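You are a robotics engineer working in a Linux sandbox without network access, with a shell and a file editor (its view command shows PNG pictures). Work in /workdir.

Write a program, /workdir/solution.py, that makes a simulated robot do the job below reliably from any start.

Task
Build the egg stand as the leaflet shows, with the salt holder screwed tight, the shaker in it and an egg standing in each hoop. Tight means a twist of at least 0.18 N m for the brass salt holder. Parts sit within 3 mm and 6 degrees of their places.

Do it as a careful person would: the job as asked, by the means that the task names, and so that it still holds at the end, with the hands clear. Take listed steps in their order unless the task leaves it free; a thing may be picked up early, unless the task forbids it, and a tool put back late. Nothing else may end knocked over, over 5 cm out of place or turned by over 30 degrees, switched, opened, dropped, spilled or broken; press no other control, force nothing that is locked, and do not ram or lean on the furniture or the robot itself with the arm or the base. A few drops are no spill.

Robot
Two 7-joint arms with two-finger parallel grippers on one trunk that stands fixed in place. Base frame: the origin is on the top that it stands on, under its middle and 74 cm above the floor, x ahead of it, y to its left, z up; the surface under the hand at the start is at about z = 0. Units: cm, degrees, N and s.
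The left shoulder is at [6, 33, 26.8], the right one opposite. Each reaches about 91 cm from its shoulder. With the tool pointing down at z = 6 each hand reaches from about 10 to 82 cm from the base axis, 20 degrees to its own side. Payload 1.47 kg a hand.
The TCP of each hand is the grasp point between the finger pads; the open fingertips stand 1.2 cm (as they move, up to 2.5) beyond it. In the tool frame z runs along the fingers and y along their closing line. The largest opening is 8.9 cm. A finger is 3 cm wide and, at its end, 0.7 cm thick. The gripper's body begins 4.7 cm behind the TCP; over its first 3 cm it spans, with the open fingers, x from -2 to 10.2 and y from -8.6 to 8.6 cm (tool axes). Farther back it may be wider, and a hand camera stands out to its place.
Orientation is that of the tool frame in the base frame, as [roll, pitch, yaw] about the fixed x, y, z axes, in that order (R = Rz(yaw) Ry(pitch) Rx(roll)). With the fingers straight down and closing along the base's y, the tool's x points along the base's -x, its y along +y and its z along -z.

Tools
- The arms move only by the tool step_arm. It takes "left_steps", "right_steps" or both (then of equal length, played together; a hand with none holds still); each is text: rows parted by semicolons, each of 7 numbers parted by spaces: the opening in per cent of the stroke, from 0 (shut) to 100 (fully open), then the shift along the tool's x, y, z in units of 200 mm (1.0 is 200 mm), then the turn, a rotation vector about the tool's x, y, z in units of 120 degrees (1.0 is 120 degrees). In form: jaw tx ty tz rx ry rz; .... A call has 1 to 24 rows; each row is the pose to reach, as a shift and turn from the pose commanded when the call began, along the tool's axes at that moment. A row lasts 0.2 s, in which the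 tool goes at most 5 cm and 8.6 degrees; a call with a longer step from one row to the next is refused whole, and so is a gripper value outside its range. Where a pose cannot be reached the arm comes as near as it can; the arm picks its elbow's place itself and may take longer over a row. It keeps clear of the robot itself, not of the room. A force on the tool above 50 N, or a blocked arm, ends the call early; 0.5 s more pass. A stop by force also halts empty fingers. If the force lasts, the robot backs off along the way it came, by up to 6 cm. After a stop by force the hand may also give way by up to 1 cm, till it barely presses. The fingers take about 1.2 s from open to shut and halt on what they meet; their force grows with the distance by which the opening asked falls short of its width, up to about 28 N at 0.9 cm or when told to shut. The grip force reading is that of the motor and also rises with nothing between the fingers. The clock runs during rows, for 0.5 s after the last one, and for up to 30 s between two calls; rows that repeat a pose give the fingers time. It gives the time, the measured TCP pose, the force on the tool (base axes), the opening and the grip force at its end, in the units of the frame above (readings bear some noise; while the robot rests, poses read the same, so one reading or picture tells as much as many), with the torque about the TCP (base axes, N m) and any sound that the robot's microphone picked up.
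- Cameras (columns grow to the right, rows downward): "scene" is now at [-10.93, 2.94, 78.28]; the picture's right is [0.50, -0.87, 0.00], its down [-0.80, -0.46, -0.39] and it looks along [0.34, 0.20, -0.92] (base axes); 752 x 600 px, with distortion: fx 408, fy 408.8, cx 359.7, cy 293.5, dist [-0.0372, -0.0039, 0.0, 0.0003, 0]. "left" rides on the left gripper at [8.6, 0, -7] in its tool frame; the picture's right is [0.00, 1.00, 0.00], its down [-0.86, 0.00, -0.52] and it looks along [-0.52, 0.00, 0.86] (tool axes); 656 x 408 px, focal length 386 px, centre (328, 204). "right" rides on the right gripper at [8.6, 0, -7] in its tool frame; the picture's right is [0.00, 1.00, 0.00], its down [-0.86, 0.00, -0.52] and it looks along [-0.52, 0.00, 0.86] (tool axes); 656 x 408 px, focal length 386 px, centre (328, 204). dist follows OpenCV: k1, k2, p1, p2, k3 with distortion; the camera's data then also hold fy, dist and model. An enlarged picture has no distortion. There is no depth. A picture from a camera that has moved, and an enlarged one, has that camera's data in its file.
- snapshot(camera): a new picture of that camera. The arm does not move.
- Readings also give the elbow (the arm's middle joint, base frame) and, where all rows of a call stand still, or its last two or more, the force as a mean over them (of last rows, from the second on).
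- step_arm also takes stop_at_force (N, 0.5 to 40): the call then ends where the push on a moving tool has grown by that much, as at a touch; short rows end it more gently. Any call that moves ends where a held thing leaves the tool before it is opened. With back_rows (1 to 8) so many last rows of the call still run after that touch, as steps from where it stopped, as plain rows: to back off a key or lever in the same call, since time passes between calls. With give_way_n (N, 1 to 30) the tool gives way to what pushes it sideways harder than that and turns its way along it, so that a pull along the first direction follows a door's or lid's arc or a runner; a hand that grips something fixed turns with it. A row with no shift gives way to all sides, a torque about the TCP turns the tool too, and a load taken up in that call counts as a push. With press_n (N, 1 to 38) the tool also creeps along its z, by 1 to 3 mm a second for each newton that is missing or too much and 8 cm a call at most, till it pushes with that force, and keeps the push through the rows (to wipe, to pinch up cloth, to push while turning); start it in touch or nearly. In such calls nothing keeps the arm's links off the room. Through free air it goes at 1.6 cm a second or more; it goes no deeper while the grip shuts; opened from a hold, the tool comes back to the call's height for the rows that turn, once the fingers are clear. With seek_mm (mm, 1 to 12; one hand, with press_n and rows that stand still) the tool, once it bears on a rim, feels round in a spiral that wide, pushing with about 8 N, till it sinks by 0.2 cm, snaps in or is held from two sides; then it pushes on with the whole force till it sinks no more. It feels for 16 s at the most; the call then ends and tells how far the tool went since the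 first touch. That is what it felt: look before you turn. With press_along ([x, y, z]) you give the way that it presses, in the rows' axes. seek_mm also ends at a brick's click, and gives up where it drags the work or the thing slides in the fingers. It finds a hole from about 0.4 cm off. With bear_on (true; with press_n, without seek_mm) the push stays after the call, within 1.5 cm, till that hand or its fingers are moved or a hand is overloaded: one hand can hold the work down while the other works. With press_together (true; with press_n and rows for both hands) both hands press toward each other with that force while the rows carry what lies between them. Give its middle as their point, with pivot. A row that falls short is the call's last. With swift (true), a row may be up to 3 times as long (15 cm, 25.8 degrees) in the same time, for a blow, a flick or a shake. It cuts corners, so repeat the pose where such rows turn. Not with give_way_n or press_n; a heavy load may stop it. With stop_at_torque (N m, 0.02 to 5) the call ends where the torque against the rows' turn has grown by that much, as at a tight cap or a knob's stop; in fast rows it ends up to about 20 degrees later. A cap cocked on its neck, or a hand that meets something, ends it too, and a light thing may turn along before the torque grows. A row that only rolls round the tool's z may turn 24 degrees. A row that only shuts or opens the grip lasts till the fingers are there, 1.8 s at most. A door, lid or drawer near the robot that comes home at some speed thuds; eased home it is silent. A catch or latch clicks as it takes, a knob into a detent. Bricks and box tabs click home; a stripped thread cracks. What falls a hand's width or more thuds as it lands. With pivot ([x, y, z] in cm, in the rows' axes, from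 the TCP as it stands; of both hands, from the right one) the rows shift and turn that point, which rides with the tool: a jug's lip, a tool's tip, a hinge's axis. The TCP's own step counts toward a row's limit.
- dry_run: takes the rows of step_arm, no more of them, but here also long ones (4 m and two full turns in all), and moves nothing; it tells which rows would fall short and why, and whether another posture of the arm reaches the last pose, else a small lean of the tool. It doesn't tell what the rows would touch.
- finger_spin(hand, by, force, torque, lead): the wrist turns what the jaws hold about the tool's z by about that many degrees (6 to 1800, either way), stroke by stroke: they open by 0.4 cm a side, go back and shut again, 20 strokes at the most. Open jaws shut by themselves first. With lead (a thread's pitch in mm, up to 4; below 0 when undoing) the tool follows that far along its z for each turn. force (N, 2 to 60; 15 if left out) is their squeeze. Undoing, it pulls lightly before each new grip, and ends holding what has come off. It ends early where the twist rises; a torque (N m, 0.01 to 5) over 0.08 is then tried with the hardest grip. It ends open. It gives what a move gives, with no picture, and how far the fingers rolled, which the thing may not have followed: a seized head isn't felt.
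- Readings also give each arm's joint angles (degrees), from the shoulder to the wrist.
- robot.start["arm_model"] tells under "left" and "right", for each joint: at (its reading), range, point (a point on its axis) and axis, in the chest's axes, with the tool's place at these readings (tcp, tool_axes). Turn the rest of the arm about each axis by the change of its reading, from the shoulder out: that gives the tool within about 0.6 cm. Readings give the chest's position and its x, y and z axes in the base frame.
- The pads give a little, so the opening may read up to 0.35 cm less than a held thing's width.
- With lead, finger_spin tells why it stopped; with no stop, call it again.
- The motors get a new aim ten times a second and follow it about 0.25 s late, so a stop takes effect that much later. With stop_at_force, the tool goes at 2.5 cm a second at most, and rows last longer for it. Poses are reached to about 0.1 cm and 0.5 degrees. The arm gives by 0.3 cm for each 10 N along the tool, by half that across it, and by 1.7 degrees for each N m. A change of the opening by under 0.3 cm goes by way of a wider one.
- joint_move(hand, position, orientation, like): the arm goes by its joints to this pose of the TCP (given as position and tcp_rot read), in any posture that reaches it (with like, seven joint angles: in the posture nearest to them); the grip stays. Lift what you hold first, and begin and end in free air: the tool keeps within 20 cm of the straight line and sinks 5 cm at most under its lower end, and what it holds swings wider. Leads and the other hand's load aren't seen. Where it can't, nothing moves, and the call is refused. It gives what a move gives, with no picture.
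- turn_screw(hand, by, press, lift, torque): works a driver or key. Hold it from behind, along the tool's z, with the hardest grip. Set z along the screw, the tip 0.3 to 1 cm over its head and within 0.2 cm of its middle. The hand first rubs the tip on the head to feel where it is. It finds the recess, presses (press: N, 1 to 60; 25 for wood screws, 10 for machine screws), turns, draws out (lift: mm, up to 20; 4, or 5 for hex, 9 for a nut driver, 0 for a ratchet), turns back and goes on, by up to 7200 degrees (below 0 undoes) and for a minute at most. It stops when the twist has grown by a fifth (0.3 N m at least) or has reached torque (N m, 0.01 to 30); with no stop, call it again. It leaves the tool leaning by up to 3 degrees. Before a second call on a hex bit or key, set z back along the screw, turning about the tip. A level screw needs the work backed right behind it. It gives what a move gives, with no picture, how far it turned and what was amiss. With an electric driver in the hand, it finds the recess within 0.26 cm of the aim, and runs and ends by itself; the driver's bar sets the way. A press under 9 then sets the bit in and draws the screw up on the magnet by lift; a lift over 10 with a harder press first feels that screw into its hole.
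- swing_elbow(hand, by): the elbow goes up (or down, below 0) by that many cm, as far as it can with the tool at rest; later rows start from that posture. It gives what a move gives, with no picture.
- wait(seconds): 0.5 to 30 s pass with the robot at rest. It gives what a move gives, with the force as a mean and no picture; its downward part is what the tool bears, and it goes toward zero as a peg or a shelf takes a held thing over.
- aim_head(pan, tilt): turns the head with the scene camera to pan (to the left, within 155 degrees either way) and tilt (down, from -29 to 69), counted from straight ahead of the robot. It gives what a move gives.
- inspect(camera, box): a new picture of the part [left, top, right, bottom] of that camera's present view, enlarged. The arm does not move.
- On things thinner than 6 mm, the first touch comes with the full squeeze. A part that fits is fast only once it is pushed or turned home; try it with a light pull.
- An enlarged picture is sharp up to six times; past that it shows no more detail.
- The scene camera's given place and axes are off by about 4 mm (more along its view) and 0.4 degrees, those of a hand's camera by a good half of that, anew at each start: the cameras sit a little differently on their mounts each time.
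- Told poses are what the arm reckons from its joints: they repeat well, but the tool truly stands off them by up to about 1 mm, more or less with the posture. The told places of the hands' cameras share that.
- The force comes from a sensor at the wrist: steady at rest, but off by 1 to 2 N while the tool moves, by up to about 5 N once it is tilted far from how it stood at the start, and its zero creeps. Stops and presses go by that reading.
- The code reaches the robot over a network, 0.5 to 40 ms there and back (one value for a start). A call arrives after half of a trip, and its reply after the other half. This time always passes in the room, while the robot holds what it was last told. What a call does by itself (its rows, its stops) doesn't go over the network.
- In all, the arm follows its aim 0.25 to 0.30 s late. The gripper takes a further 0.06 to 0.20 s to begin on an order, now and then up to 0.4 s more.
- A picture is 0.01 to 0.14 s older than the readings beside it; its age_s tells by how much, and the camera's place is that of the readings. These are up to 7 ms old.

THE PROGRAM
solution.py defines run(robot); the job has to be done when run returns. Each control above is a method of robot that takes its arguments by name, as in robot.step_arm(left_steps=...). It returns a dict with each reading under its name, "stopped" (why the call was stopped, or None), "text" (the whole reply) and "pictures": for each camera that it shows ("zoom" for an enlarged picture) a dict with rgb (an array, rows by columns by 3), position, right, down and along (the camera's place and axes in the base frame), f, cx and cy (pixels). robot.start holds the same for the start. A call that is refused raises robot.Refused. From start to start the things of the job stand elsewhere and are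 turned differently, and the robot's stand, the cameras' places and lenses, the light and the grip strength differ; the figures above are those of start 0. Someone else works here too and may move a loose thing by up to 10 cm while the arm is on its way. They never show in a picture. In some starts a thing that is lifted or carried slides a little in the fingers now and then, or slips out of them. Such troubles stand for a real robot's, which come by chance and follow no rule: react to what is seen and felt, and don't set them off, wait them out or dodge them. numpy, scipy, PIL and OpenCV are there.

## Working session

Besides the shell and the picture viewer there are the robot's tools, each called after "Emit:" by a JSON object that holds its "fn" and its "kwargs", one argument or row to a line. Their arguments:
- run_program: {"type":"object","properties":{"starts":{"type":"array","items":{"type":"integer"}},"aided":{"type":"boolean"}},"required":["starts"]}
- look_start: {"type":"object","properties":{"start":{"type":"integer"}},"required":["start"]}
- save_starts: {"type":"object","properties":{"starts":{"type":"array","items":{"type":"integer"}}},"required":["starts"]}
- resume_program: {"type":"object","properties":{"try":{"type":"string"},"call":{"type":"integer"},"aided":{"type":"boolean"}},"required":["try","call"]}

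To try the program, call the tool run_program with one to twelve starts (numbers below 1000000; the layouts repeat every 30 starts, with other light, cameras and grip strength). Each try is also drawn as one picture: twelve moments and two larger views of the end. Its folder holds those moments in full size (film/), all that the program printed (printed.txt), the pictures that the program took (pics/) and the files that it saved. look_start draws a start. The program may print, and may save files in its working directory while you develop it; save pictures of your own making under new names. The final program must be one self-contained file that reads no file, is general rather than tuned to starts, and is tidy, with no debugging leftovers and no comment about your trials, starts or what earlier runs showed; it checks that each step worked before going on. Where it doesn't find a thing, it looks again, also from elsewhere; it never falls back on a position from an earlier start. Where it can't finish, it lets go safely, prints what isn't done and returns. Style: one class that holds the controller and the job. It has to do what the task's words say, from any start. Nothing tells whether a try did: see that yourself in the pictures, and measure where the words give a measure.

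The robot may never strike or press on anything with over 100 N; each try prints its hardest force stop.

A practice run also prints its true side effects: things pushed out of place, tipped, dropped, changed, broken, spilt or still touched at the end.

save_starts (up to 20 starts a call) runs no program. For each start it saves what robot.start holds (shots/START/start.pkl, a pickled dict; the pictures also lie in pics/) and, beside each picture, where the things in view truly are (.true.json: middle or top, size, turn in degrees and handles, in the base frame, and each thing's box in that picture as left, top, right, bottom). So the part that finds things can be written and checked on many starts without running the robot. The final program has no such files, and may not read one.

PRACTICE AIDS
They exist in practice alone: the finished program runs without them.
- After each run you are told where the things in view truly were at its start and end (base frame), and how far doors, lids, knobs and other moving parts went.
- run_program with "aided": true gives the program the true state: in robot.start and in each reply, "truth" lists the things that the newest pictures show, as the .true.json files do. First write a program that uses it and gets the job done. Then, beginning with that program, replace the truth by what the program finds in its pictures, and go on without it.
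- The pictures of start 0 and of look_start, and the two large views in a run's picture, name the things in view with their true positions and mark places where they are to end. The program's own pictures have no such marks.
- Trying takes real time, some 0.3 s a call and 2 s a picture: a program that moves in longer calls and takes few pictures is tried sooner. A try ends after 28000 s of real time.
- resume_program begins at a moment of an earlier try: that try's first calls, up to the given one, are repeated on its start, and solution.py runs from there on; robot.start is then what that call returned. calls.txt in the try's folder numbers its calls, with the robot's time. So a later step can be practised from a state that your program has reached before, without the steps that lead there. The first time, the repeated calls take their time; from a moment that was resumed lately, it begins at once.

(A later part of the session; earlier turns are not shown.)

```bash
cd /workdir && ls && wc -l src/*.py dev/*.py && cat src/a_head.py src/b_shapes.py src/c_vision.py
```

```text
dev
pics
runs
shots
solution.py
src
start0
view
   60 src/a_head.py
  102 src/b_shapes.py
  181 src/c_vision.py
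  241 src/d_detect.py
  127 src/e_motion.py
   72 dev/base.py
   33 dev/collect.py
   33 dev/kin.py
   32 dev/lib.py
    9 dev/mont.py
   16 dev/t1.py
   18 dev/t2.py
   12 dev/t3.py
   12 dev/t4.py
   29 dev/t5.py
   21 dev/t6.py
   14 dev/vis0.py
 1012 total
"""Builds the egg stand of the leaflet with the two arms, guided by the hand cameras.

Lengths are in cm, angles in degrees, forces in N; places are in the robot's base frame.
"""
import math
from types import SimpleNamespace as Record

import cv2
import numpy as np
from scipy import ndimage
from scipy.spatial.transform import Rotation

UP = np.array([0.0, 0.0, 1.0])
HANDS = ("left", "right")


# ---------------------------------------------------------------- small geometry

def unit(v):
    return v / np.maximum(np.linalg.norm(v, axis=-1, keepdims=True), 1e-9)


def wrap(angle):
    return (angle + 180.0) % 360.0 - 180.0


def turn(vector):
    """Rotation matrix of a rotation vector given in degrees."""
    return Rotation.from_rotvec(vector, degrees=True).as_matrix()


def heading(angle):
    a = np.radians(angle)
    return np.stack([np.cos(a), np.sin(a), np.zeros_like(a)], -1)


def bearing(v):
    return np.degrees(np.arctan2(v[..., 1], v[..., 0]))


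def angle_between(a, b):
    return np.degrees(np.arccos(np.clip(np.sum(unit(a) * unit(b), -1), -1.0, 1.0)))


def shortest_turn(a, b):
    """The least rotation that takes direction a to direction b."""
    axis = np.cross(a, b)
    if np.linalg.norm(axis) < 1e-9:
        axis = np.cross(a, [1.0, 0.3, 0.1])
    return turn(unit(axis) * angle_between(a, b))


def flat_distance(a, b):
    return np.linalg.norm((np.asarray(a) - np.asarray(b))[..., :2], axis=-1)


def tool_axes(yaw, tilt=0.0):
    """Tool frame whose camera faces along yaw; tilt > 0 lifts the camera over the fingers."""
    angles = np.stack(np.broadcast_arrays(tilt, yaw), -1)
    return Rotation.from_euler("yz", angles, degrees=True).as_matrix() @ np.diag([-1.0, 1.0, -1.0])


# ---------------------------------------------------------------- the parts' shapes

def lathe(profile, creases, at=(0.0, 0.0, 0.0)):
    """A turned body. The profile (radius, height) runs from its underside over the outside
    to its top; creases lists the corners that show as an edge from any side."""
    profile = np.array(profile, float)
    cell = 0.02
    solid = np.zeros((int(profile[:, 1].max() / cell) + 8, int(profile[:, 0].max() / cell) + 8), np.uint8)
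    cv2.fillPoly(solid, [np.round(profile / cell).astype(np.int32) + [0, 3]], 1)
    solid = cv2.erode(solid, np.ones((3, 3), np.uint8))
    return Record(profile=profile, creases=list(creases), solid=solid > 0, cell=cell, at=np.array(at, float),
                  extent=float(np.hypot(2 * profile[:, 0].max(), profile[:, 1].max())))


def stem_body(h):
    return lathe([(0.46, 0.1), (0.56, 0), (1.2, 0), (1.2, 0.3), (1.05, 0.5), (1.05, h - 0.5), (1.2, h - 0.3),
                  (1.2, h), (0.56, h), (0.46, h - 0.1)], creases=(1, 2, 7, 8))


def egg_body():
    t = np.linspace(0.0, math.pi, 41)
    radius = 2.185 * np.sin(t) * (1 + 0.115 * np.cos(t))
    return lathe(np.stack([radius, 2.85 * (1 - np.cos(t))], 1), creases=())


ROD_TOP = 12.9
HOOP_CIRCLE, HOOP_INNER, HOOP_OUTER, HOOP_HEIGHT = 6.2, 1.72, 2.25, 0.5
HOOP_PLACES = HOOP_CIRCLE * heading(np.arange(6) * 60.0)
HOOPS = [lathe([(HOOP_INNER, 0), (HOOP_OUTER, 0), (HOOP_OUTER, HOOP_HEIGHT), (HOOP_INNER, HOOP_HEIGHT)],
               creases=(2, 3), at=place) for place in HOOP_PLACES]

# A part's frame has its origin in the middle of its underside and z along its axis.
PARTS = {
    "foot": Record(radius=6.75, height=ROD_TOP, bodies=[
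        lathe([(0, 0), (6.75, 0), (6.75, 0.35), (0, 1.5)], creases=(2,)),
        lathe([(0, 2.0), (0.4, 2.0), (0.4, 12.75), (0.3, ROD_TOP), (0, ROD_TOP)], creases=(2, 3))]),
    "brass stem": Record(radius=1.2, height=3.4, bodies=[stem_body(3.4)]),
    "carrier": Record(radius=8.45, height=1.8, bodies=HOOPS + [
        lathe([(0.46, 0.1), (0.56, 0), (1.3, 0), (1.3, 1.8), (0.56, 1.8), (0.46, 1.7)], creases=(3, 4))]),
    "black stem": Record(radius=1.2, height=4.6, bodies=[stem_body(4.6)]),
    "holder": Record(radius=2.075, height=3.6, bodies=[
        lathe([(0.4, 0), (1.1, 0), (1.1, 1.1), (2.075, 1.3), (2.075, 3.6), (1.86, 3.6), (1.86, 1.6), (0, 1.6),
               (0, 1.0), (0.4, 1.0)], creases=(0, 1, 3, 4, 5))]),
    "shaker": Record(radius=1.6, height=6.3, bodies=[
        lathe([(0, 0), (1.5, 0), (1.6, 0.15), (1.6, 4.3), (1.5, 4.7), (1.5, 5.55), (0.75, 6.3), (0, 6.3)],
              creases=(1, 4, 5))]),
    "egg": Record(radius=2.2, height=5.7, bodies=[egg_body()]),
}


def is_inside(body, points):
    points = points - body.at
    row = np.round(points[..., 2] / body.cell).astype(int) + 3
    col = np.round(np.hypot(points[..., 0], points[..., 1]) / body.cell).astype(int)
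    return body.solid[row.clip(0, body.solid.shape[0] - 1), col.clip(0, body.solid.shape[1] - 1)]


def body_edges(body, eye, gap):
    """Points about gap apart on the outline and creases of a body, with the edges' directions."""
    eye = eye - body.at
    far, facing = max(math.hypot(eye[0], eye[1]), 1e-6), math.atan2(eye[1], eye[0])
    r, h = body.profile.T
    dr, dh = np.diff(r), np.diff(h)
    points, along = [], []
    for i in np.flatnonzero(r > 0.05):
        phi = np.linspace(0, 2 * math.pi, max(12, int(2 * math.pi * r[i] / gap)), endpoint=False)
        if i not in body.creases:
            if not 0 < i < len(r) - 1:
                continue
            lit = [dh[k] * (far * np.cos(phi - facing) - r[i]) - dr[k] * (eye[2] - h[i]) > 0 for k in (i - 1, i)]
            phi = phi[lit[0] != lit[1]]
        points.append(np.stack([r[i] * np.cos(phi), r[i] * np.sin(phi), np.full(len(phi), h[i])], 1))
        along.append(np.stack([-np.sin(phi), np.cos(phi), np.zeros(len(phi))], 1))
        if i not in body.creases and not body.creases:
            normal = np.stack([np.cos(phi) * (dh[i - 1] + dh[i]), np.sin(phi) * (dh[i - 1] + dh[i]),
                               np.full(len(phi), -dr[i - 1] - dr[i])], 1)
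            along[-1] = unit(np.cross(normal, points[-1] - eye))
    for i in np.flatnonzero(np.abs(dh) > 1e-6):
        cosine = (r[i] + dr[i] / dh[i] * (eye[2] - h[i])) / far
        length = math.hypot(dr[i], dh[i])
        if abs(cosine) < 1:
            count = max(1, round(length / gap))
            t = (np.arange(count) + 0.5) / count
            for phi in facing + np.array([1, -1]) * math.acos(cosine):
                out = np.array([math.cos(phi), math.sin(phi), 0.0])
                line = np.outer(r[i] + t * dr[i], out) + np.outer(h[i] + t * dh[i], UP)
                points.append(line)
                along.append(unit(np.cross(out * dh[i] - UP * dr[i], line - eye)))
    return np.concatenate(points) + body.at, np.concatenate(along)


def part_edges(bodies, origin, axes, eye, gap):
    """The edges of a part that are in sight from eye: points and directions in the base frame."""
    eye = axes.T @ (eye - origin)
    found = [body_edges(body, eye, gap) for body in bodies]
    points, along = (np.concatenate(column) for column in zip(*found))
    reach = max(body.extent for body in bodies)
    rays = points[:, None] + unit(eye - points)[:, None] * np.geomspace(0.08, reach, 40)[:, None]
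    clear = ~np.any([is_inside(body, rays).any(1) for body in bodies], 0)
    return origin + points[clear] @ axes.T, along[clear] @ axes.T


# ---------------------------------------------------------------- pictures

CAMERA_PLACE = np.array([8.6, 0.0, -7.0])
CAMERA_AXES = np.array([[0.0, -0.8563, -0.5165], [1.0, 0.0, 0.0], [0.0, -0.5165, 0.8563]])
CAMERA_SIZE, CAMERA_FOCAL = np.array([656, 408]), 386.0


def fingertip(width):
    """How far the fingertips stand beyond the TCP at this opening."""
    return math.sqrt(5.5 ** 2 - (width / 2 - 0.9) ** 2) - 3.0


def make_view(picture, tcp, tool, width, mount):
    """A picture with its camera's pose, put right by mount (shift and turn in the camera's axes)."""
    axes = Rotation.from_matrix(np.stack([picture[k] for k in ("right", "down", "along")], 1)).as_matrix()
    tone = cv2.GaussianBlur(np.log(picture["rgb"].astype(np.float32) + 20), (0, 0), 1.0)
    grey = tone.mean(2, keepdims=True)
    view = Record(rgb=picture["rgb"], tone=grey + 2.0 * (tone - grey), f=picture["f"], tcp=tcp, tool=tool,
                  centre=np.array([picture["cx"], picture["cy"]]) - 0.5, size=np.array(tone.shape[1::-1]),
                  told=(np.array(picture["position"], float), axes), width=width)
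    set_mount(view, mount)
    return view


def set_mount(view, mount):
    eye, axes = view.told
    view.eye, view.axes = eye + axes @ mount[:3], axes @ turn(mount[3:])


def project(view, points):
    local = (points - view.eye) @ view.axes
    return view.centre + view.f * local[..., :2] / np.maximum(local[..., 2:], 1e-3)


def ray(view, pixels):
    flat = (np.asarray(pixels, float) - view.centre) / view.f
    return unit(np.concatenate([flat, np.ones_like(flat[..., :1])], -1) @ view.axes.T)


def on_level(view, pixels, z):
    """Where the rays through these pixels come down to height z."""
    way = ray(view, pixels)
    return view.eye + way * ((z - view.eye[2]) / np.minimum(way[..., 2], -1e-3))[..., None]


def behind_fingers(view, points):
    eye = view.tool.T @ (view.eye - view.tcp)
    way = (points - view.eye) @ view.tool
    way = np.where(np.abs(way) < 1e-9, 1e-9, way)
    tip, gap = fingertip(view.width), view.width / 2
    hidden = np.zeros(points.shape[:-1], bool)
    for half, inner, outer, end in ((1.75, gap - 0.1, gap + 0.85, tip + 0.15), (1.1, gap, gap + 1.55, tip - 0.7),
                                    (1.8, gap - 0.1, gap + 2.4, tip - 3.5)):
        for side in (1, -1):
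            t = (np.array([[-half, side * inner, -6.0], [half, side * outer, end]]) - eye) / way[..., None, :]
            enter, leave = t.min(-2).max(-1), t.max(-2).min(-1)
            hidden |= (enter < leave) & (enter < 1.0) & (leave > 0.0)
    return hidden


def in_sight(view, points, border=3):
    pixels = project(view, points)
    return np.all((pixels > border) & (pixels < view.size - 1 - border), -1) & ~behind_fingers(view, points)


def sample(image, pixels):
    """The image's values at any array of pixel places."""
    flat = pixels.reshape(-1, 2).astype(np.float32)
    padded = np.zeros(((len(flat) // 512 + 1) * 512, 2), np.float32)
    padded[:len(flat)] = flat
    values = cv2.remap(image, padded.reshape(-1, 512, 2), None, cv2.INTER_LINEAR, borderMode=cv2.BORDER_REPLICATE)
    return values.reshape(len(padded), *image.shape[2:])[:len(flat)].reshape(pixels.shape[:-1] + image.shape[2:])


# ---------------------------------------------------------------- fitting shapes to edges

def visible_edges(view, bodies, origin, axes, spacing=5.0):
    """Edge points of a part in a view: place, direction across the edge, pixel, and pixels per cm."""
    gap = max(spacing * np.linalg.norm(origin - view.eye) / view.f, 0.06)
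    points, along = part_edges(bodies, origin, axes, view.eye, gap)
    keep = in_sight(view, points)
    points, along = points[keep], along[keep]
    across = unit(np.cross(along, points - view.eye))
    pixels = project(view, points)
    run = unit(project(view, points + 0.01 * along) - pixels)
    normal = run[:, ::-1] * [1, -1]
    scale = np.sum((project(view, points + 0.01 * across) - pixels) * normal, 1) / 0.01
    return Record(points=points, across=across, pixels=pixels, run=run, normal=normal * np.sign(scale)[:, None],
                  scale=np.abs(scale))


def edge_profiles(view, edges, reach):
    """Edge strength along each point's normal, for whole pixel offsets from -reach to reach."""
    steps = np.arange(-reach - 1, reach + 2)
    pixels = (edges.pixels[:, None, None] + edges.normal[:, None, None] * steps[:, None, None]
              + edges.run[:, None, None] * np.array([-2.0, 0.0, 2.0])[:, None])
    tone = sample(view.tone, pixels).mean(2)
    return np.linalg.norm(tone[:, 2:] - tone[:, :-2], axis=-1)


def nearest_edges(view, edges, reach):
    """Offset in pixels from each point to the best edge near it, and that edge's clearness (0 to 1)."""
    strength = edge_profiles(view, edges, reach + 1)
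    inner = strength[:, 1:-1]
    steps = np.arange(-reach, reach + 1)
    peak = (inner >= strength[:, :-2]) & (inner >= strength[:, 2:])
    best = np.argmax(peak * np.sqrt(inner) * np.exp(-0.8 * (steps / reach) ** 2), 1)
    rows = np.arange(len(best))
    before, here, after = (strength[rows, best + k] for k in range(3))
    offset = steps[best] + (0.5 * (after - before) / np.maximum(2 * here - before - after, 1e-6)).clip(-0.5, 0.5)
    return offset, peak[rows, best] * np.clip((here - 0.04) / 0.12, 0.0, 1.0)


def best_shift(view, bodies, origin, axes, span):
    """Slides a part's edges over the picture by up to span cm; gives the best pixel shift and its score."""
    edges = visible_edges(view, bodies, origin, axes, spacing=8.0)
    if len(edges.points) < 8:
        return np.zeros(2), 0.0
    shrink = max(1.0, np.median(edges.scale) / 25.0)
    tone = cv2.resize(view.tone, None, fx=1 / shrink, fy=1 / shrink, interpolation=cv2.INTER_AREA)
    reach = int(span * np.median(edges.scale) / shrink) + 1
    slopes = [np.pad(cv2.Sobel(tone, cv2.CV_32F, *d) / 4, ((reach + 1,) * 2, (reach + 1,) * 2, (0, 0)))
              for d in ((1, 0), (0, 1))]
    score = np.zeros((2 * reach + 1, 2 * reach + 1), np.float32)
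    for (u, v), normal in zip(np.round((edges.pixels + 0.5) / shrink - 0.5).astype(int) + 1, edges.normal):
        dx, dy = (s[v:v + 2 * reach + 1, u:u + 2 * reach + 1] for s in slopes)
        across = np.linalg.norm(dx * normal[0] + dy * normal[1], axis=-1)
        along = np.linalg.norm(dx * normal[1] - dy * normal[0], axis=-1)
        score += np.clip((across - along) / 0.25, 0.0, 1.0)
    row, col = np.unravel_index(np.argmax(score), score.shape)
    return (np.array([col, row]) - reach) * shrink, float(score[row, col]) / len(edges.points)


def fit_shape(views, bodies, origin, axes, spread, reach=0.4, frame=np.eye(3), pivot=0.0, mount=None):
    """Moves a part until its edges lie on those in the views.

    spread gives how far it may be off: three shifts and three turns about the axes of frame, the
    turns about the point pivot cm up its axis. With a mount, that is refined too, in place.
    Gives origin, axes and the share of the edge points that found an edge.
    """
    sigma = np.array(spread, float).clip(1e-4)
    if mount is not None:
        sigma = np.concatenate([sigma, [0.3, 0.3, 0.3, 0.4, 0.4, 0.4]])
    state = np.zeros(len(sigma))
    middle, first_axes, support = origin + pivot * axes[:, 2], axes, 0.0
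    for window in np.geomspace(reach, min(reach, 0.04), 6):
        rows, misses, weights, widths = [], [], [], []
        for view in views:
            edges = visible_edges(view, bodies, origin, axes)
            if len(edges.points) < 4:
                continue
            pixels = max(2, int(round(window * np.median(edges.scale))))
            offset, clearness = nearest_edges(view, edges, pixels)
            row = [edges.across @ frame,
                   np.radians(np.cross(edges.points - origin - pivot * axes[:, 2], edges.across)) @ frame]
            if mount is not None:
                row += [-edges.across @ view.axes,
                        -np.radians(np.cross(edges.points - view.eye, edges.across)) @ view.axes]
            rows.append(np.hstack(row))
            misses.append(offset / edges.scale)
            weights.append(clearness)
            widths.append(max(1.0, pixels / 3) / edges.scale)
        if not rows:
            return origin, axes, 0.0
        rows, misses, weights, widths = (np.concatenate(a) for a in (rows, misses, weights, widths))
        step = np.zeros(len(sigma))
        for slack in (4.0, 2.0, 1.0, 1.0):
            fitting = 1 / (1 + ((misses - rows @ step) / (slack * widths)) ** 2) ** 2
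            weighted = rows.T * (0.2 * weights * fitting / widths ** 2)
            step = np.linalg.solve(weighted @ rows + np.diag(sigma ** -2.0), weighted @ misses - state / sigma ** 2)
        support = float(np.mean(weights * (np.abs(misses - rows @ step) < 1.5 * widths)))
        state += step
        axes = turn(frame @ state[3:6]) @ first_axes
        origin = middle + frame @ state[:3] - pivot * axes[:, 2]
        if mount is not None:
            mount += step[6:]
            for view in views:
                set_mount(view, mount)
    return origin, axes, support
```

```bash
cd /workdir && cat src/d_detect.py src/e_motion.py
```

```text
# ---------------------------------------------------------------- finding things

LEAFLET_WIDTH, LEAFLET_DEPTH, LEAFLET_HEIGHT, LEAFLET_LEAN = 42.0, 19.3, 26.5, 14.1
SHOULDERS = np.array([[6.0, 33.0, 0.0], [6.0, -33.0, 0.0]])
MAP_CELL = 0.25
MAP = np.stack(np.meshgrid(np.arange(-14, 76, MAP_CELL), np.arange(-75, 90, MAP_CELL), [0.0], indexing="ij"), -1)[:, :, 0]
COLOUR_OF = {"egg": "shell", "brass stem": "brass", "holder": "brass", "black stem": "dark", "shaker": "steel",
             "foot": "steel", "carrier": "steel"}


def ramp(x, start, end):
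    return np.clip((x - start) / (end - start), 0.0, 1.0)


def disc(outer, inner=-1.0):
    """An averaging kernel on the map: a disc or a ring."""
    steps = np.arange(-int(outer / MAP_CELL), int(outer / MAP_CELL) + 1) * MAP_CELL
    radius = np.hypot(*np.meshgrid(steps, steps))
    kernel = ((radius <= outer) & (radius > inner)).astype(np.float32)
    return kernel / kernel.sum()


def chroma(view):
    """Per pixel: log red over green, log green over blue, log green."""
    level = np.log(cv2.GaussianBlur(view.rgb.astype(np.float32), (0, 0), 1.0) + 4)
    return np.stack([level[..., 0] - level[..., 1], level[..., 1] - level[..., 2], level[..., 1]], -1)


def table_colour(views):
    """The wood's chroma as one camera sees it."""
    points = MAP[::6, ::6].reshape(-1, 3)
    points = points[(points[:, 0] > 0) & (points[:, 0] < 50)]
    seen = np.concatenate([sample(chroma(v), project(v, points[in_sight(v, points)])) for v in views])
    return np.median(seen[seen[:, 1] > np.median(seen[:, 1]) - 0.15], 0)


def paint(view, wood):
    """Adds to a view how much each pixel looks like each material."""
    red, yellow, level = np.moveaxis(chroma(view) - wood.astype(np.float32), -1, 0)
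    hue = cv2.GaussianBlur(red - 0.55 * yellow, (0, 0), 1.0)
    plain = (np.abs(hue) < 0.045) & (np.abs(yellow) < 0.18)
    if plain.mean() > 0.2:
        hue -= np.median(hue[plain])
    table = ramp(np.abs(hue), 0.06, 0.03) * ramp(yellow, -0.22, -0.13) * ramp(yellow, 0.28, 0.16)
    weight, weighted = (cv2.blur(m, (61, 61)) for m in (table + 1e-3, table * level))
    light = level - weighted / weight
    view.colours = {
        "table": table * ramp(light, -0.9, -0.6),
        "shell": ramp(hue, 0.025, 0.06) * ramp(hue, 0.3, 0.2) * ramp(yellow, -0.25, -0.15) * ramp(light, -1.2, -0.8),
        "brass": ramp(yellow, 0.14, 0.28) * ramp(hue, 0.06, 0.0) * ramp(red - 0.1 * yellow, -0.05, 0.02),
        "steel": ramp(yellow, -0.11, -0.22) * ramp(hue, 0.16, 0.1),
        "dark": ramp(light, -0.25, -0.6) * ramp(yellow, 0.35, 0.15) * ramp(hue, 0.15, 0.09)}


def leaflet_corners(leaflet):
    section = [(0, 0), (LEAFLET_DEPTH, 0), (LEAFLET_LEAN, LEAFLET_HEIGHT)]
    corners = [(back, side * LEAFLET_WIDTH / 2, z) for back, z in section for side in (1, -1)]
    return leaflet.origin + np.array(corners) @ leaflet.axes.T


def seen_map(view, colour, z, leaflet=None):
    """One material's share over the map at height z, and where the view shows that map."""
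    points = MAP + z * UP
    coarse = in_sight(view, points[::2, ::2]).astype(np.uint8)
    valid = cv2.resize(coarse, MAP.shape[1::-1], interpolation=cv2.INTER_NEAREST) > 0
    pixels = project(view, points)
    if leaflet is not None:
        corners = leaflet_corners(leaflet)
        if np.all((corners - view.eye) @ view.axes[:, 2] > 1.0):
            cover = np.zeros(view.size[::-1], np.float32)
            cv2.fillConvexPoly(cover, cv2.convexHull(project(view, corners).astype(np.int32)), 1.0)
            valid &= sample(cover, pixels) < 0.5
        back, side, _ = np.moveaxis((points - leaflet.origin) @ leaflet.axes, -1, 0)
        valid &= (back < 0) | (np.abs(side) > LEAFLET_WIDTH / 2)
    return sample(view.colours[colour], pixels) * valid, valid


def peaks(score, least, apart, most):
    """The highest places of a score over the map, as (score, place)."""
    top = (score >= ndimage.maximum_filter(score, int(2 * apart / MAP_CELL) + 1)) & (score > least)
    found = []
    for value, place in sorted(zip(score[top], MAP[top]), key=lambda item: -item[0]):
        if len(found) < most and all(flat_distance(place, other) > apart for _, other in found):
            found.append((float(value), place))
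    return found


def on_robot(places):
    near_arm = flat_distance(places[..., None, :], SHOULDERS).min(-1) < 6.5
    return near_arm | (flat_distance(places, np.zeros(3)) < 5.2)


def pooled_map(views, colour, z, leaflet=None):
    shares, valid = (np.array(a) for a in zip(*(seen_map(view, colour, z, leaflet) for view in views)))
    return (shares.sum(0) / valid.sum(0).clip(1)).astype(np.float32), valid.any(0)


def bare_table(views):
    """Where any view shows the table's wood, and where any view looks at all."""
    shares, valid = (np.array(a) for a in zip(*(seen_map(view, "table", 0.0) for view in views)))
    return shares.max(0), valid.any(0)


def find_leaflet(views, near):
    """The leaflet nearest to a place, found by its lower front edge and two ends."""
    bare, seen = bare_table(views)
    signed = ((0.5 - bare) * seen).astype(np.float32)
    steps = np.arange(-100, 101) * MAP_CELL
    grid = np.stack(np.meshgrid(steps, steps, [0.0], indexing="ij"), -1)[:, :, 0]
    best = (0.0, None)
    for yaw in np.arange(-20.0, 21.0, 2.0):
        back, side, _ = np.moveaxis(grid @ turn(yaw * UP), -1, 0)
        inside = (back > 0) & (back < 3) & (np.abs(side) < LEAFLET_WIDTH / 2)
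        around = (back > -2) & (back < 3) & (np.abs(side) < LEAFLET_WIDTH / 2 + 2) & ~inside
        score = cv2.filter2D(signed, -1, (inside / inside.sum() - around / around.sum()).astype(np.float32))
        for value, place in peaks(score * (flat_distance(MAP, near) < 42), 0.5, 10.0, 1):
            if value > best[0]:
                best = (value, Record(origin=place, axes=turn(yaw * UP)))
    return best[1]


def candidates(views, kind, leaflet):
    """Places on the table where the colours suggest a part of this kind, each with a yaw."""
    part, colour = PARTS[kind], COLOUR_OF[kind]
    if kind == "foot":
        share, _ = pooled_map(views, colour, 0.5, leaflet)
        score = cv2.filter2D(share, -1, disc(6.4)) - cv2.filter2D(share, -1, disc(8.2, 7.1))
        return [(place, 0.0) for _, place in peaks(score * ~on_robot(MAP), 0.35, 6.0, 3)]
    if kind == "carrier":
        share, _ = pooled_map(views, colour, HOOP_HEIGHT, leaflet)
        hoop = cv2.filter2D(share, -1, disc(HOOP_OUTER, HOOP_INNER)) - cv2.filter2D(share, -1, disc(1.3))
        yaws = np.arange(0.0, 60.0, 3.0)
        scores = np.array([np.mean([np.roll(hoop, -np.round(p[:2] / MAP_CELL).astype(int), (0, 1))
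                                    for p in HOOP_PLACES @ turn(yaw * UP).T], 0) for yaw in yaws])
        return [(place, yaws[scores[(slice(None), *map_cell(place))].argmax()])
                for _, place in peaks(scores.max(0), 0.15, 6.0, 2)]
    found = []
    for view in views:
        share, valid = seen_map(view, colour, part.height / 2, leaflet)
        score = (cv2.filter2D(share, -1, disc(0.9 * part.radius))
                 - cv2.filter2D(share, -1, disc(2 * part.radius + 0.8, 1.4 * part.radius + 0.4)))
        found += peaks(score * valid * ~on_robot(MAP), 0.3, part.radius, 8 if kind == "egg" else 4)
    places = []
    for _, place in sorted(found, key=lambda item: -item[0]):
        if all(flat_distance(place, other) > 0.8 * part.radius for other in places):
            places.append(place)
    return [(place, 0.0) for place in places[:20 if kind == "egg" else 8]]


def map_cell(places):
    cells = np.round((places[..., :2] - MAP[0, 0, :2]) / MAP_CELL).astype(int)
    return tuple(np.moveaxis(cells.clip(0, np.array(MAP.shape[:2]) - 1), -1, 0))


def middle_of(thing):
    return thing.origin + thing.axes[:, 2] * PARTS[thing.kind].height / 2


def tilt_of(thing):
    return float(angle_between(thing.axes[:, 2], UP))


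def colour_match(view, thing):
    """How well a view's colours bear a thing out (0 to 1), and how much bare table shows in its place."""
    part, share = PARTS[thing.kind], view.colours[COLOUR_OF[thing.kind]]
    ring = heading(np.arange(12) * 30.0)
    if thing.kind == "carrier":
        inner = (HOOP_PLACES[:, None] + ring * (HOOP_INNER + HOOP_OUTER) / 2).reshape(-1, 3) + HOOP_HEIGHT * UP
    elif thing.kind == "foot":
        inner = np.concatenate([ring * r + UP for r in (3.0, 5.5)])
    else:
        inner = np.concatenate([ring * 0.6 * part.radius + UP * t * part.height for t in (0.3, 0.5, 0.7)])
    inner = thing.origin + inner @ thing.axes.T
    shown = in_sight(view, inner)
    if shown.mean() < 0.6:
        return None
    pixels = project(view, inner[shown])
    return float(sample(share, pixels).mean()), float(sample(view.colours["table"], pixels).mean())


def resting_poses(kind, place, yaw):
    """The ways a part can rest with its middle over a place: standing first, then lying or upside down."""
    part = PARTS[kind]
    poses = [(turn(yaw * UP), part.height / 2)]
    if kind not in ("foot", "carrier"):
        lean = {"egg": 93.0}.get(kind, 90.0)
        ways = np.arange(0.0, 180.0 if "stem" in kind else 360.0, 30.0)
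        poses += [(turn(way * UP) @ turn([0.0, lean, 0.0]), part.radius) for way in ways]
    if kind == "holder":
        poses.append((turn([180.0, 0.0, 0.0]), part.height / 2))
    return [Record(kind=kind, origin=np.array([*place[:2], z]) - axes[:, 2] * part.height / 2, axes=axes)
            for axes, z in poses]


def settle(views, thing, reach, free=False):
    """Fits a resting thing to the views; it keeps its height and lean unless free."""
    part = PARTS[thing.kind]
    spin = 10.0 if thing.kind == "carrier" or 5.0 < tilt_of(thing) < 175.0 else 0.0
    spread = [1.0, 1.0, 0.5, 20.0, 20.0, 20.0] if free else [1.0, 1.0, 0.08, 0.0, 0.0, spin]
    origin, axes, support = fit_shape(views, part.bodies, thing.origin, thing.axes, spread, reach,
                                      pivot=part.height / 2)
    return Record(kind=thing.kind, origin=origin, axes=axes, support=support)


def recognise(views, kind, place, yaw):
    """The best resting pose of this kind of part near a place, with a score; None if the views deny it."""
    poses = resting_poses(kind, place, yaw)
    matches = [(view, colour_match(view, poses[0])) for view in views]
    matches = [(view, *match) for view, match in matches if match]
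    showing = [view for view, share, _ in sorted(matches, key=lambda m: -m[1]) if share > 0.3][:3]
    if not showing or sum(table > 0.8 for _, _, table in matches) >= len(showing):
        return None

    def judged(pose, reach):
        thing = settle(showing, pose, reach)
        shares = [colour_match(view, thing) for view in showing]
        thing.score = thing.support * math.sqrt(np.mean([share[0] if share else 0.0 for share in shares]))
        return thing

    best = judged(poses[0], 0.6)
    if best.score < 0.7:
        others = sorted(poses[1:], key=lambda pose: -sum(best_shift(v, PARTS[kind].bodies, pose.origin, pose.axes, 0.5)[1]
                                                         for v in showing))
        for other in (judged(pose, 0.6) for pose in others[:2]):
            best = other if other.score > best.score + (0.05 if tilt_of(best) < 1.0 else 0.0) else best
    best.sightings = len(showing)
    return best


def find_things(views, kinds, leaflet):
    """All likely parts of these kinds in painted views, the surest first."""
    found = [recognise(views, kind, place, yaw) for kind in kinds for place, yaw in candidates(views, kind, leaflet)]
    things = []
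    for thing in sorted((t for t in found if t is not None and t.score > 0.25), key=lambda t: -t.score):
        room = min(PARTS[thing.kind].radius, 2.2)
        if all(flat_distance(middle_of(thing), middle_of(other)) > 0.8 * (room + min(PARTS[other.kind].radius, 2.2))
               for other in things):
            things.append(thing)
    return things


# ---------------------------------------------------------------- the arms

FULL_OPENING = 8.89
SIDE = {"left": 1.0, "right": -1.0}
WRIST_BACK = 24.7


def arm_chain(model, chest):
    axes = unit(np.array(model["axis"], float))
    low, high = np.array(model["range"], float).T
    return Record(at=np.array(model["at"], float), low=low, high=high, points=np.array(model["point"]) + chest,
                  axes=axes, cross=np.array([np.cross(np.eye(3), a) for a in axes]),
                  tcp=np.array(model["tcp"]) + chest,
                  tool=Rotation.from_matrix(np.array(model["tool_axes"]).T).as_matrix())


def forward(chain, postures):
    """TCP, tool axes, joint points and joint axes for each row of joint angles."""
    change = np.radians(np.atleast_2d(postures) - chain.at)[..., None, None]
    rot, shift = np.tile(np.eye(3), (len(change), 1, 1)), np.zeros((len(change), 3))
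    points, axes = [], []
    for j, k in enumerate(chain.cross):
        points.append(rot @ chain.points[j] + shift)
        axes.append(rot @ chain.axes[j])
        rot = rot @ (np.eye(3) + np.sin(change[:, j]) * k + (1 - np.cos(change[:, j])) * (k @ k))
        shift = points[-1] - rot @ chain.points[j]
    return rot @ chain.tcp + shift, rot @ chain.tool, np.stack(points, 1), np.stack(axes, 1)


def inverse(chain, tcp, tool, seeds, rounds=30):
    """Joint angles for each pose, the third joint kept as in its seed; and whether they reach it."""
    q, free = np.array(np.atleast_2d(seeds), float), [0, 1, 3, 4, 5, 6]
    for _ in range(rounds):
        place, axes, points, hinges = forward(chain, q)
        twist = Rotation.from_matrix(tool @ axes.transpose(0, 2, 1)).as_rotvec()
        miss = np.concatenate([tcp - place, 20 * twist], 1)
        slope = np.concatenate([np.cross(hinges, place[:, None] - points), 20 * hinges], 2)[:, free]
        step = np.linalg.solve(slope @ slope.transpose(0, 2, 1) + 2 * np.eye(6), slope @ miss[..., None])[..., 0]
        q[:, free] += np.degrees(step * np.minimum(1, 0.4 / np.abs(step).max(1).clip(1e-9))[:, None])
    return q, np.linalg.norm(miss, axis=1) < 0.1


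def postures_for(chain, tcp, tool, swivel):
    """Elbow-up postures for these poses, with the upper arm rolled by swivel."""
    wrist = tcp - WRIST_BACK * tool[:, :, 2]
    out = bearing(wrist - chain.points[0])
    seeds = np.tile([0.0, 0.0, 0.0, 110.0, 0.0, 70.0, 0.0], (len(tcp), 1))
    sense = np.sign(chain.axes[0, 2])
    seeds[:, 0], seeds[:, 2] = sense * out - swivel, swivel
    seeds[:, 6] = -sense * wrap(bearing(tool[:, :, 1]) + 90 - out)
    q, reached = inverse(chain, tcp, tool, seeds)
    q[:, [0, 4, 6]] = wrap(q[:, [0, 4, 6]])
    return q, reached


def joint_room(chain, postures):
    return np.minimum(postures - chain.low, chain.high - postures).min(-1)


def hand_balls(width):
    """Balls (x, y, z, radius in the tool frame) that cover the gripper and its camera."""
    tip, gap = fingertip(width), width / 2
    balls = []
    for side in (1, -1):
        balls += [(x, side * (gap + 0.35), tip - z, 0.37) for x in (-1.25, 0, 1.25) for z in (0.37, 1.2, 2.3, 3.5)]
        balls += [(x, side * (gap + 0.75), tip - z, 0.68) for x in (-0.3, 0.3) for z in (1.55, 2.6)]
        balls += [(x, side * (gap + 1.0), tip - 4.5, 1.1) for x in (-0.6, 0.6)]
        balls += [(0, side * (gap + 2.6), tip - 6.0, 1.1), (0, side * (gap + 3.6), tip - 7.5, 1.3)]
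        balls += [(0, side * 3.0, -7.0, 2.6), (0, side * 2.2, -10.5, 3.3)]
    balls += [(0, 0, -7.0, 2.6), (0, 0, -14.0, 4.6), (0, 0, -18.5, 5.0), (0, 0, -23.0, 5.0)]
    balls += [(9.1, 0, -8.0, 2.0), (7.0, 0, -9.8, 1.1), (5.2, 0, -11.0, 1.1)]
    return np.array(balls, float)


def placed(balls, tcp, tool):
    """Balls given in the tool frame, for each of many tool poses."""
    centres = tcp[:, None] + balls[:, :3] @ tool.transpose(0, 2, 1)
    return np.concatenate([centres, np.broadcast_to(balls[:, 3:], centres.shape[:2] + (1,))], -1)


def link_balls(points):
    """Balls that cover an arm from the shoulder (the first) to the wrist (the last)."""
    shoulder, upper, elbow, wrist = (points[:, j] for j in (1, 2, 3, 5))
    chain = [(shoulder, 9.5), (0.6 * shoulder + 0.4 * upper, 7.0), (0.3 * shoulder + 0.7 * upper, 6.5), (elbow, 9.5)]
    chain += [(elbow + t * (wrist - elbow), 7.5) for t in (0.25, 0.5, 0.75)] + [(wrist, 7.0)]
    return np.stack([np.concatenate([p, np.full((len(p), 1), r)], 1) for p, r in chain], 1)


def gap_between(a, b):
    """Least distance between two sets of balls, for each pose."""
    apart = np.linalg.norm(a[:, :, None, :3] - b[:, None, :, :3], axis=-1)
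    return (apart - a[:, :, None, 3] - b[:, None, :, 3]).min((1, 2))


# ---------------------------------------------------------------- what stands in the way

def column(place, radius, top, bottom=-5.0, rounding=0.0):
    return (place[0], place[1], radius, bottom, top, rounding)


def mast_columns():
    """The foot and the pole that carry the scene camera."""
    pole = [column((-1.0 - 0.17 * z, 0.0), 3.5, z + 8, z) for z in range(12, 70, 8)]
    return [column((0.0, 0.0), 4.8, 13.0), column((3.2, 0.0), 3.6, 13.0, 6.0), column((-7.0, 0.0), 5.0, 14.0)] + pole


def column_gap(balls, columns):
    """Least distance from the balls of each pose to upright, rounded cylinders."""
    least = np.full(len(balls), 99.0)
    for x, y, radius, bottom, top, rounding in columns:
        out = np.hypot(balls[..., 0] - x, balls[..., 1] - y) - radius + rounding
        over = np.maximum(balls[..., 2] - top, bottom - balls[..., 2]) + rounding
        gap = np.hypot(out.clip(0), over.clip(0)) + np.minimum(np.maximum(out, over), 0) - rounding
        least = np.minimum(least, (gap - balls[..., 3]).min(1))
    return least


def leaflet_gap(balls, leaflet):
    """Least distance from the balls of each pose to the leaflet, a wedge behind its lower front edge."""
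    back, side, z = np.moveaxis((balls[..., :3] - leaflet.origin) @ leaflet.axes, -1, 0)
    face = (z * LEAFLET_LEAN - back * LEAFLET_HEIGHT) / math.hypot(LEAFLET_LEAN, LEAFLET_HEIGHT)
    section = np.maximum(np.maximum(face, -back), np.maximum(z - LEAFLET_HEIGHT, back - LEAFLET_DEPTH))
    beside = np.abs(side) - LEAFLET_WIDTH / 2
    gap = np.hypot(section.clip(0), beside.clip(0)) + np.minimum(np.maximum(section, beside), 0)
    return (gap - balls[..., 3]).min(1)
```

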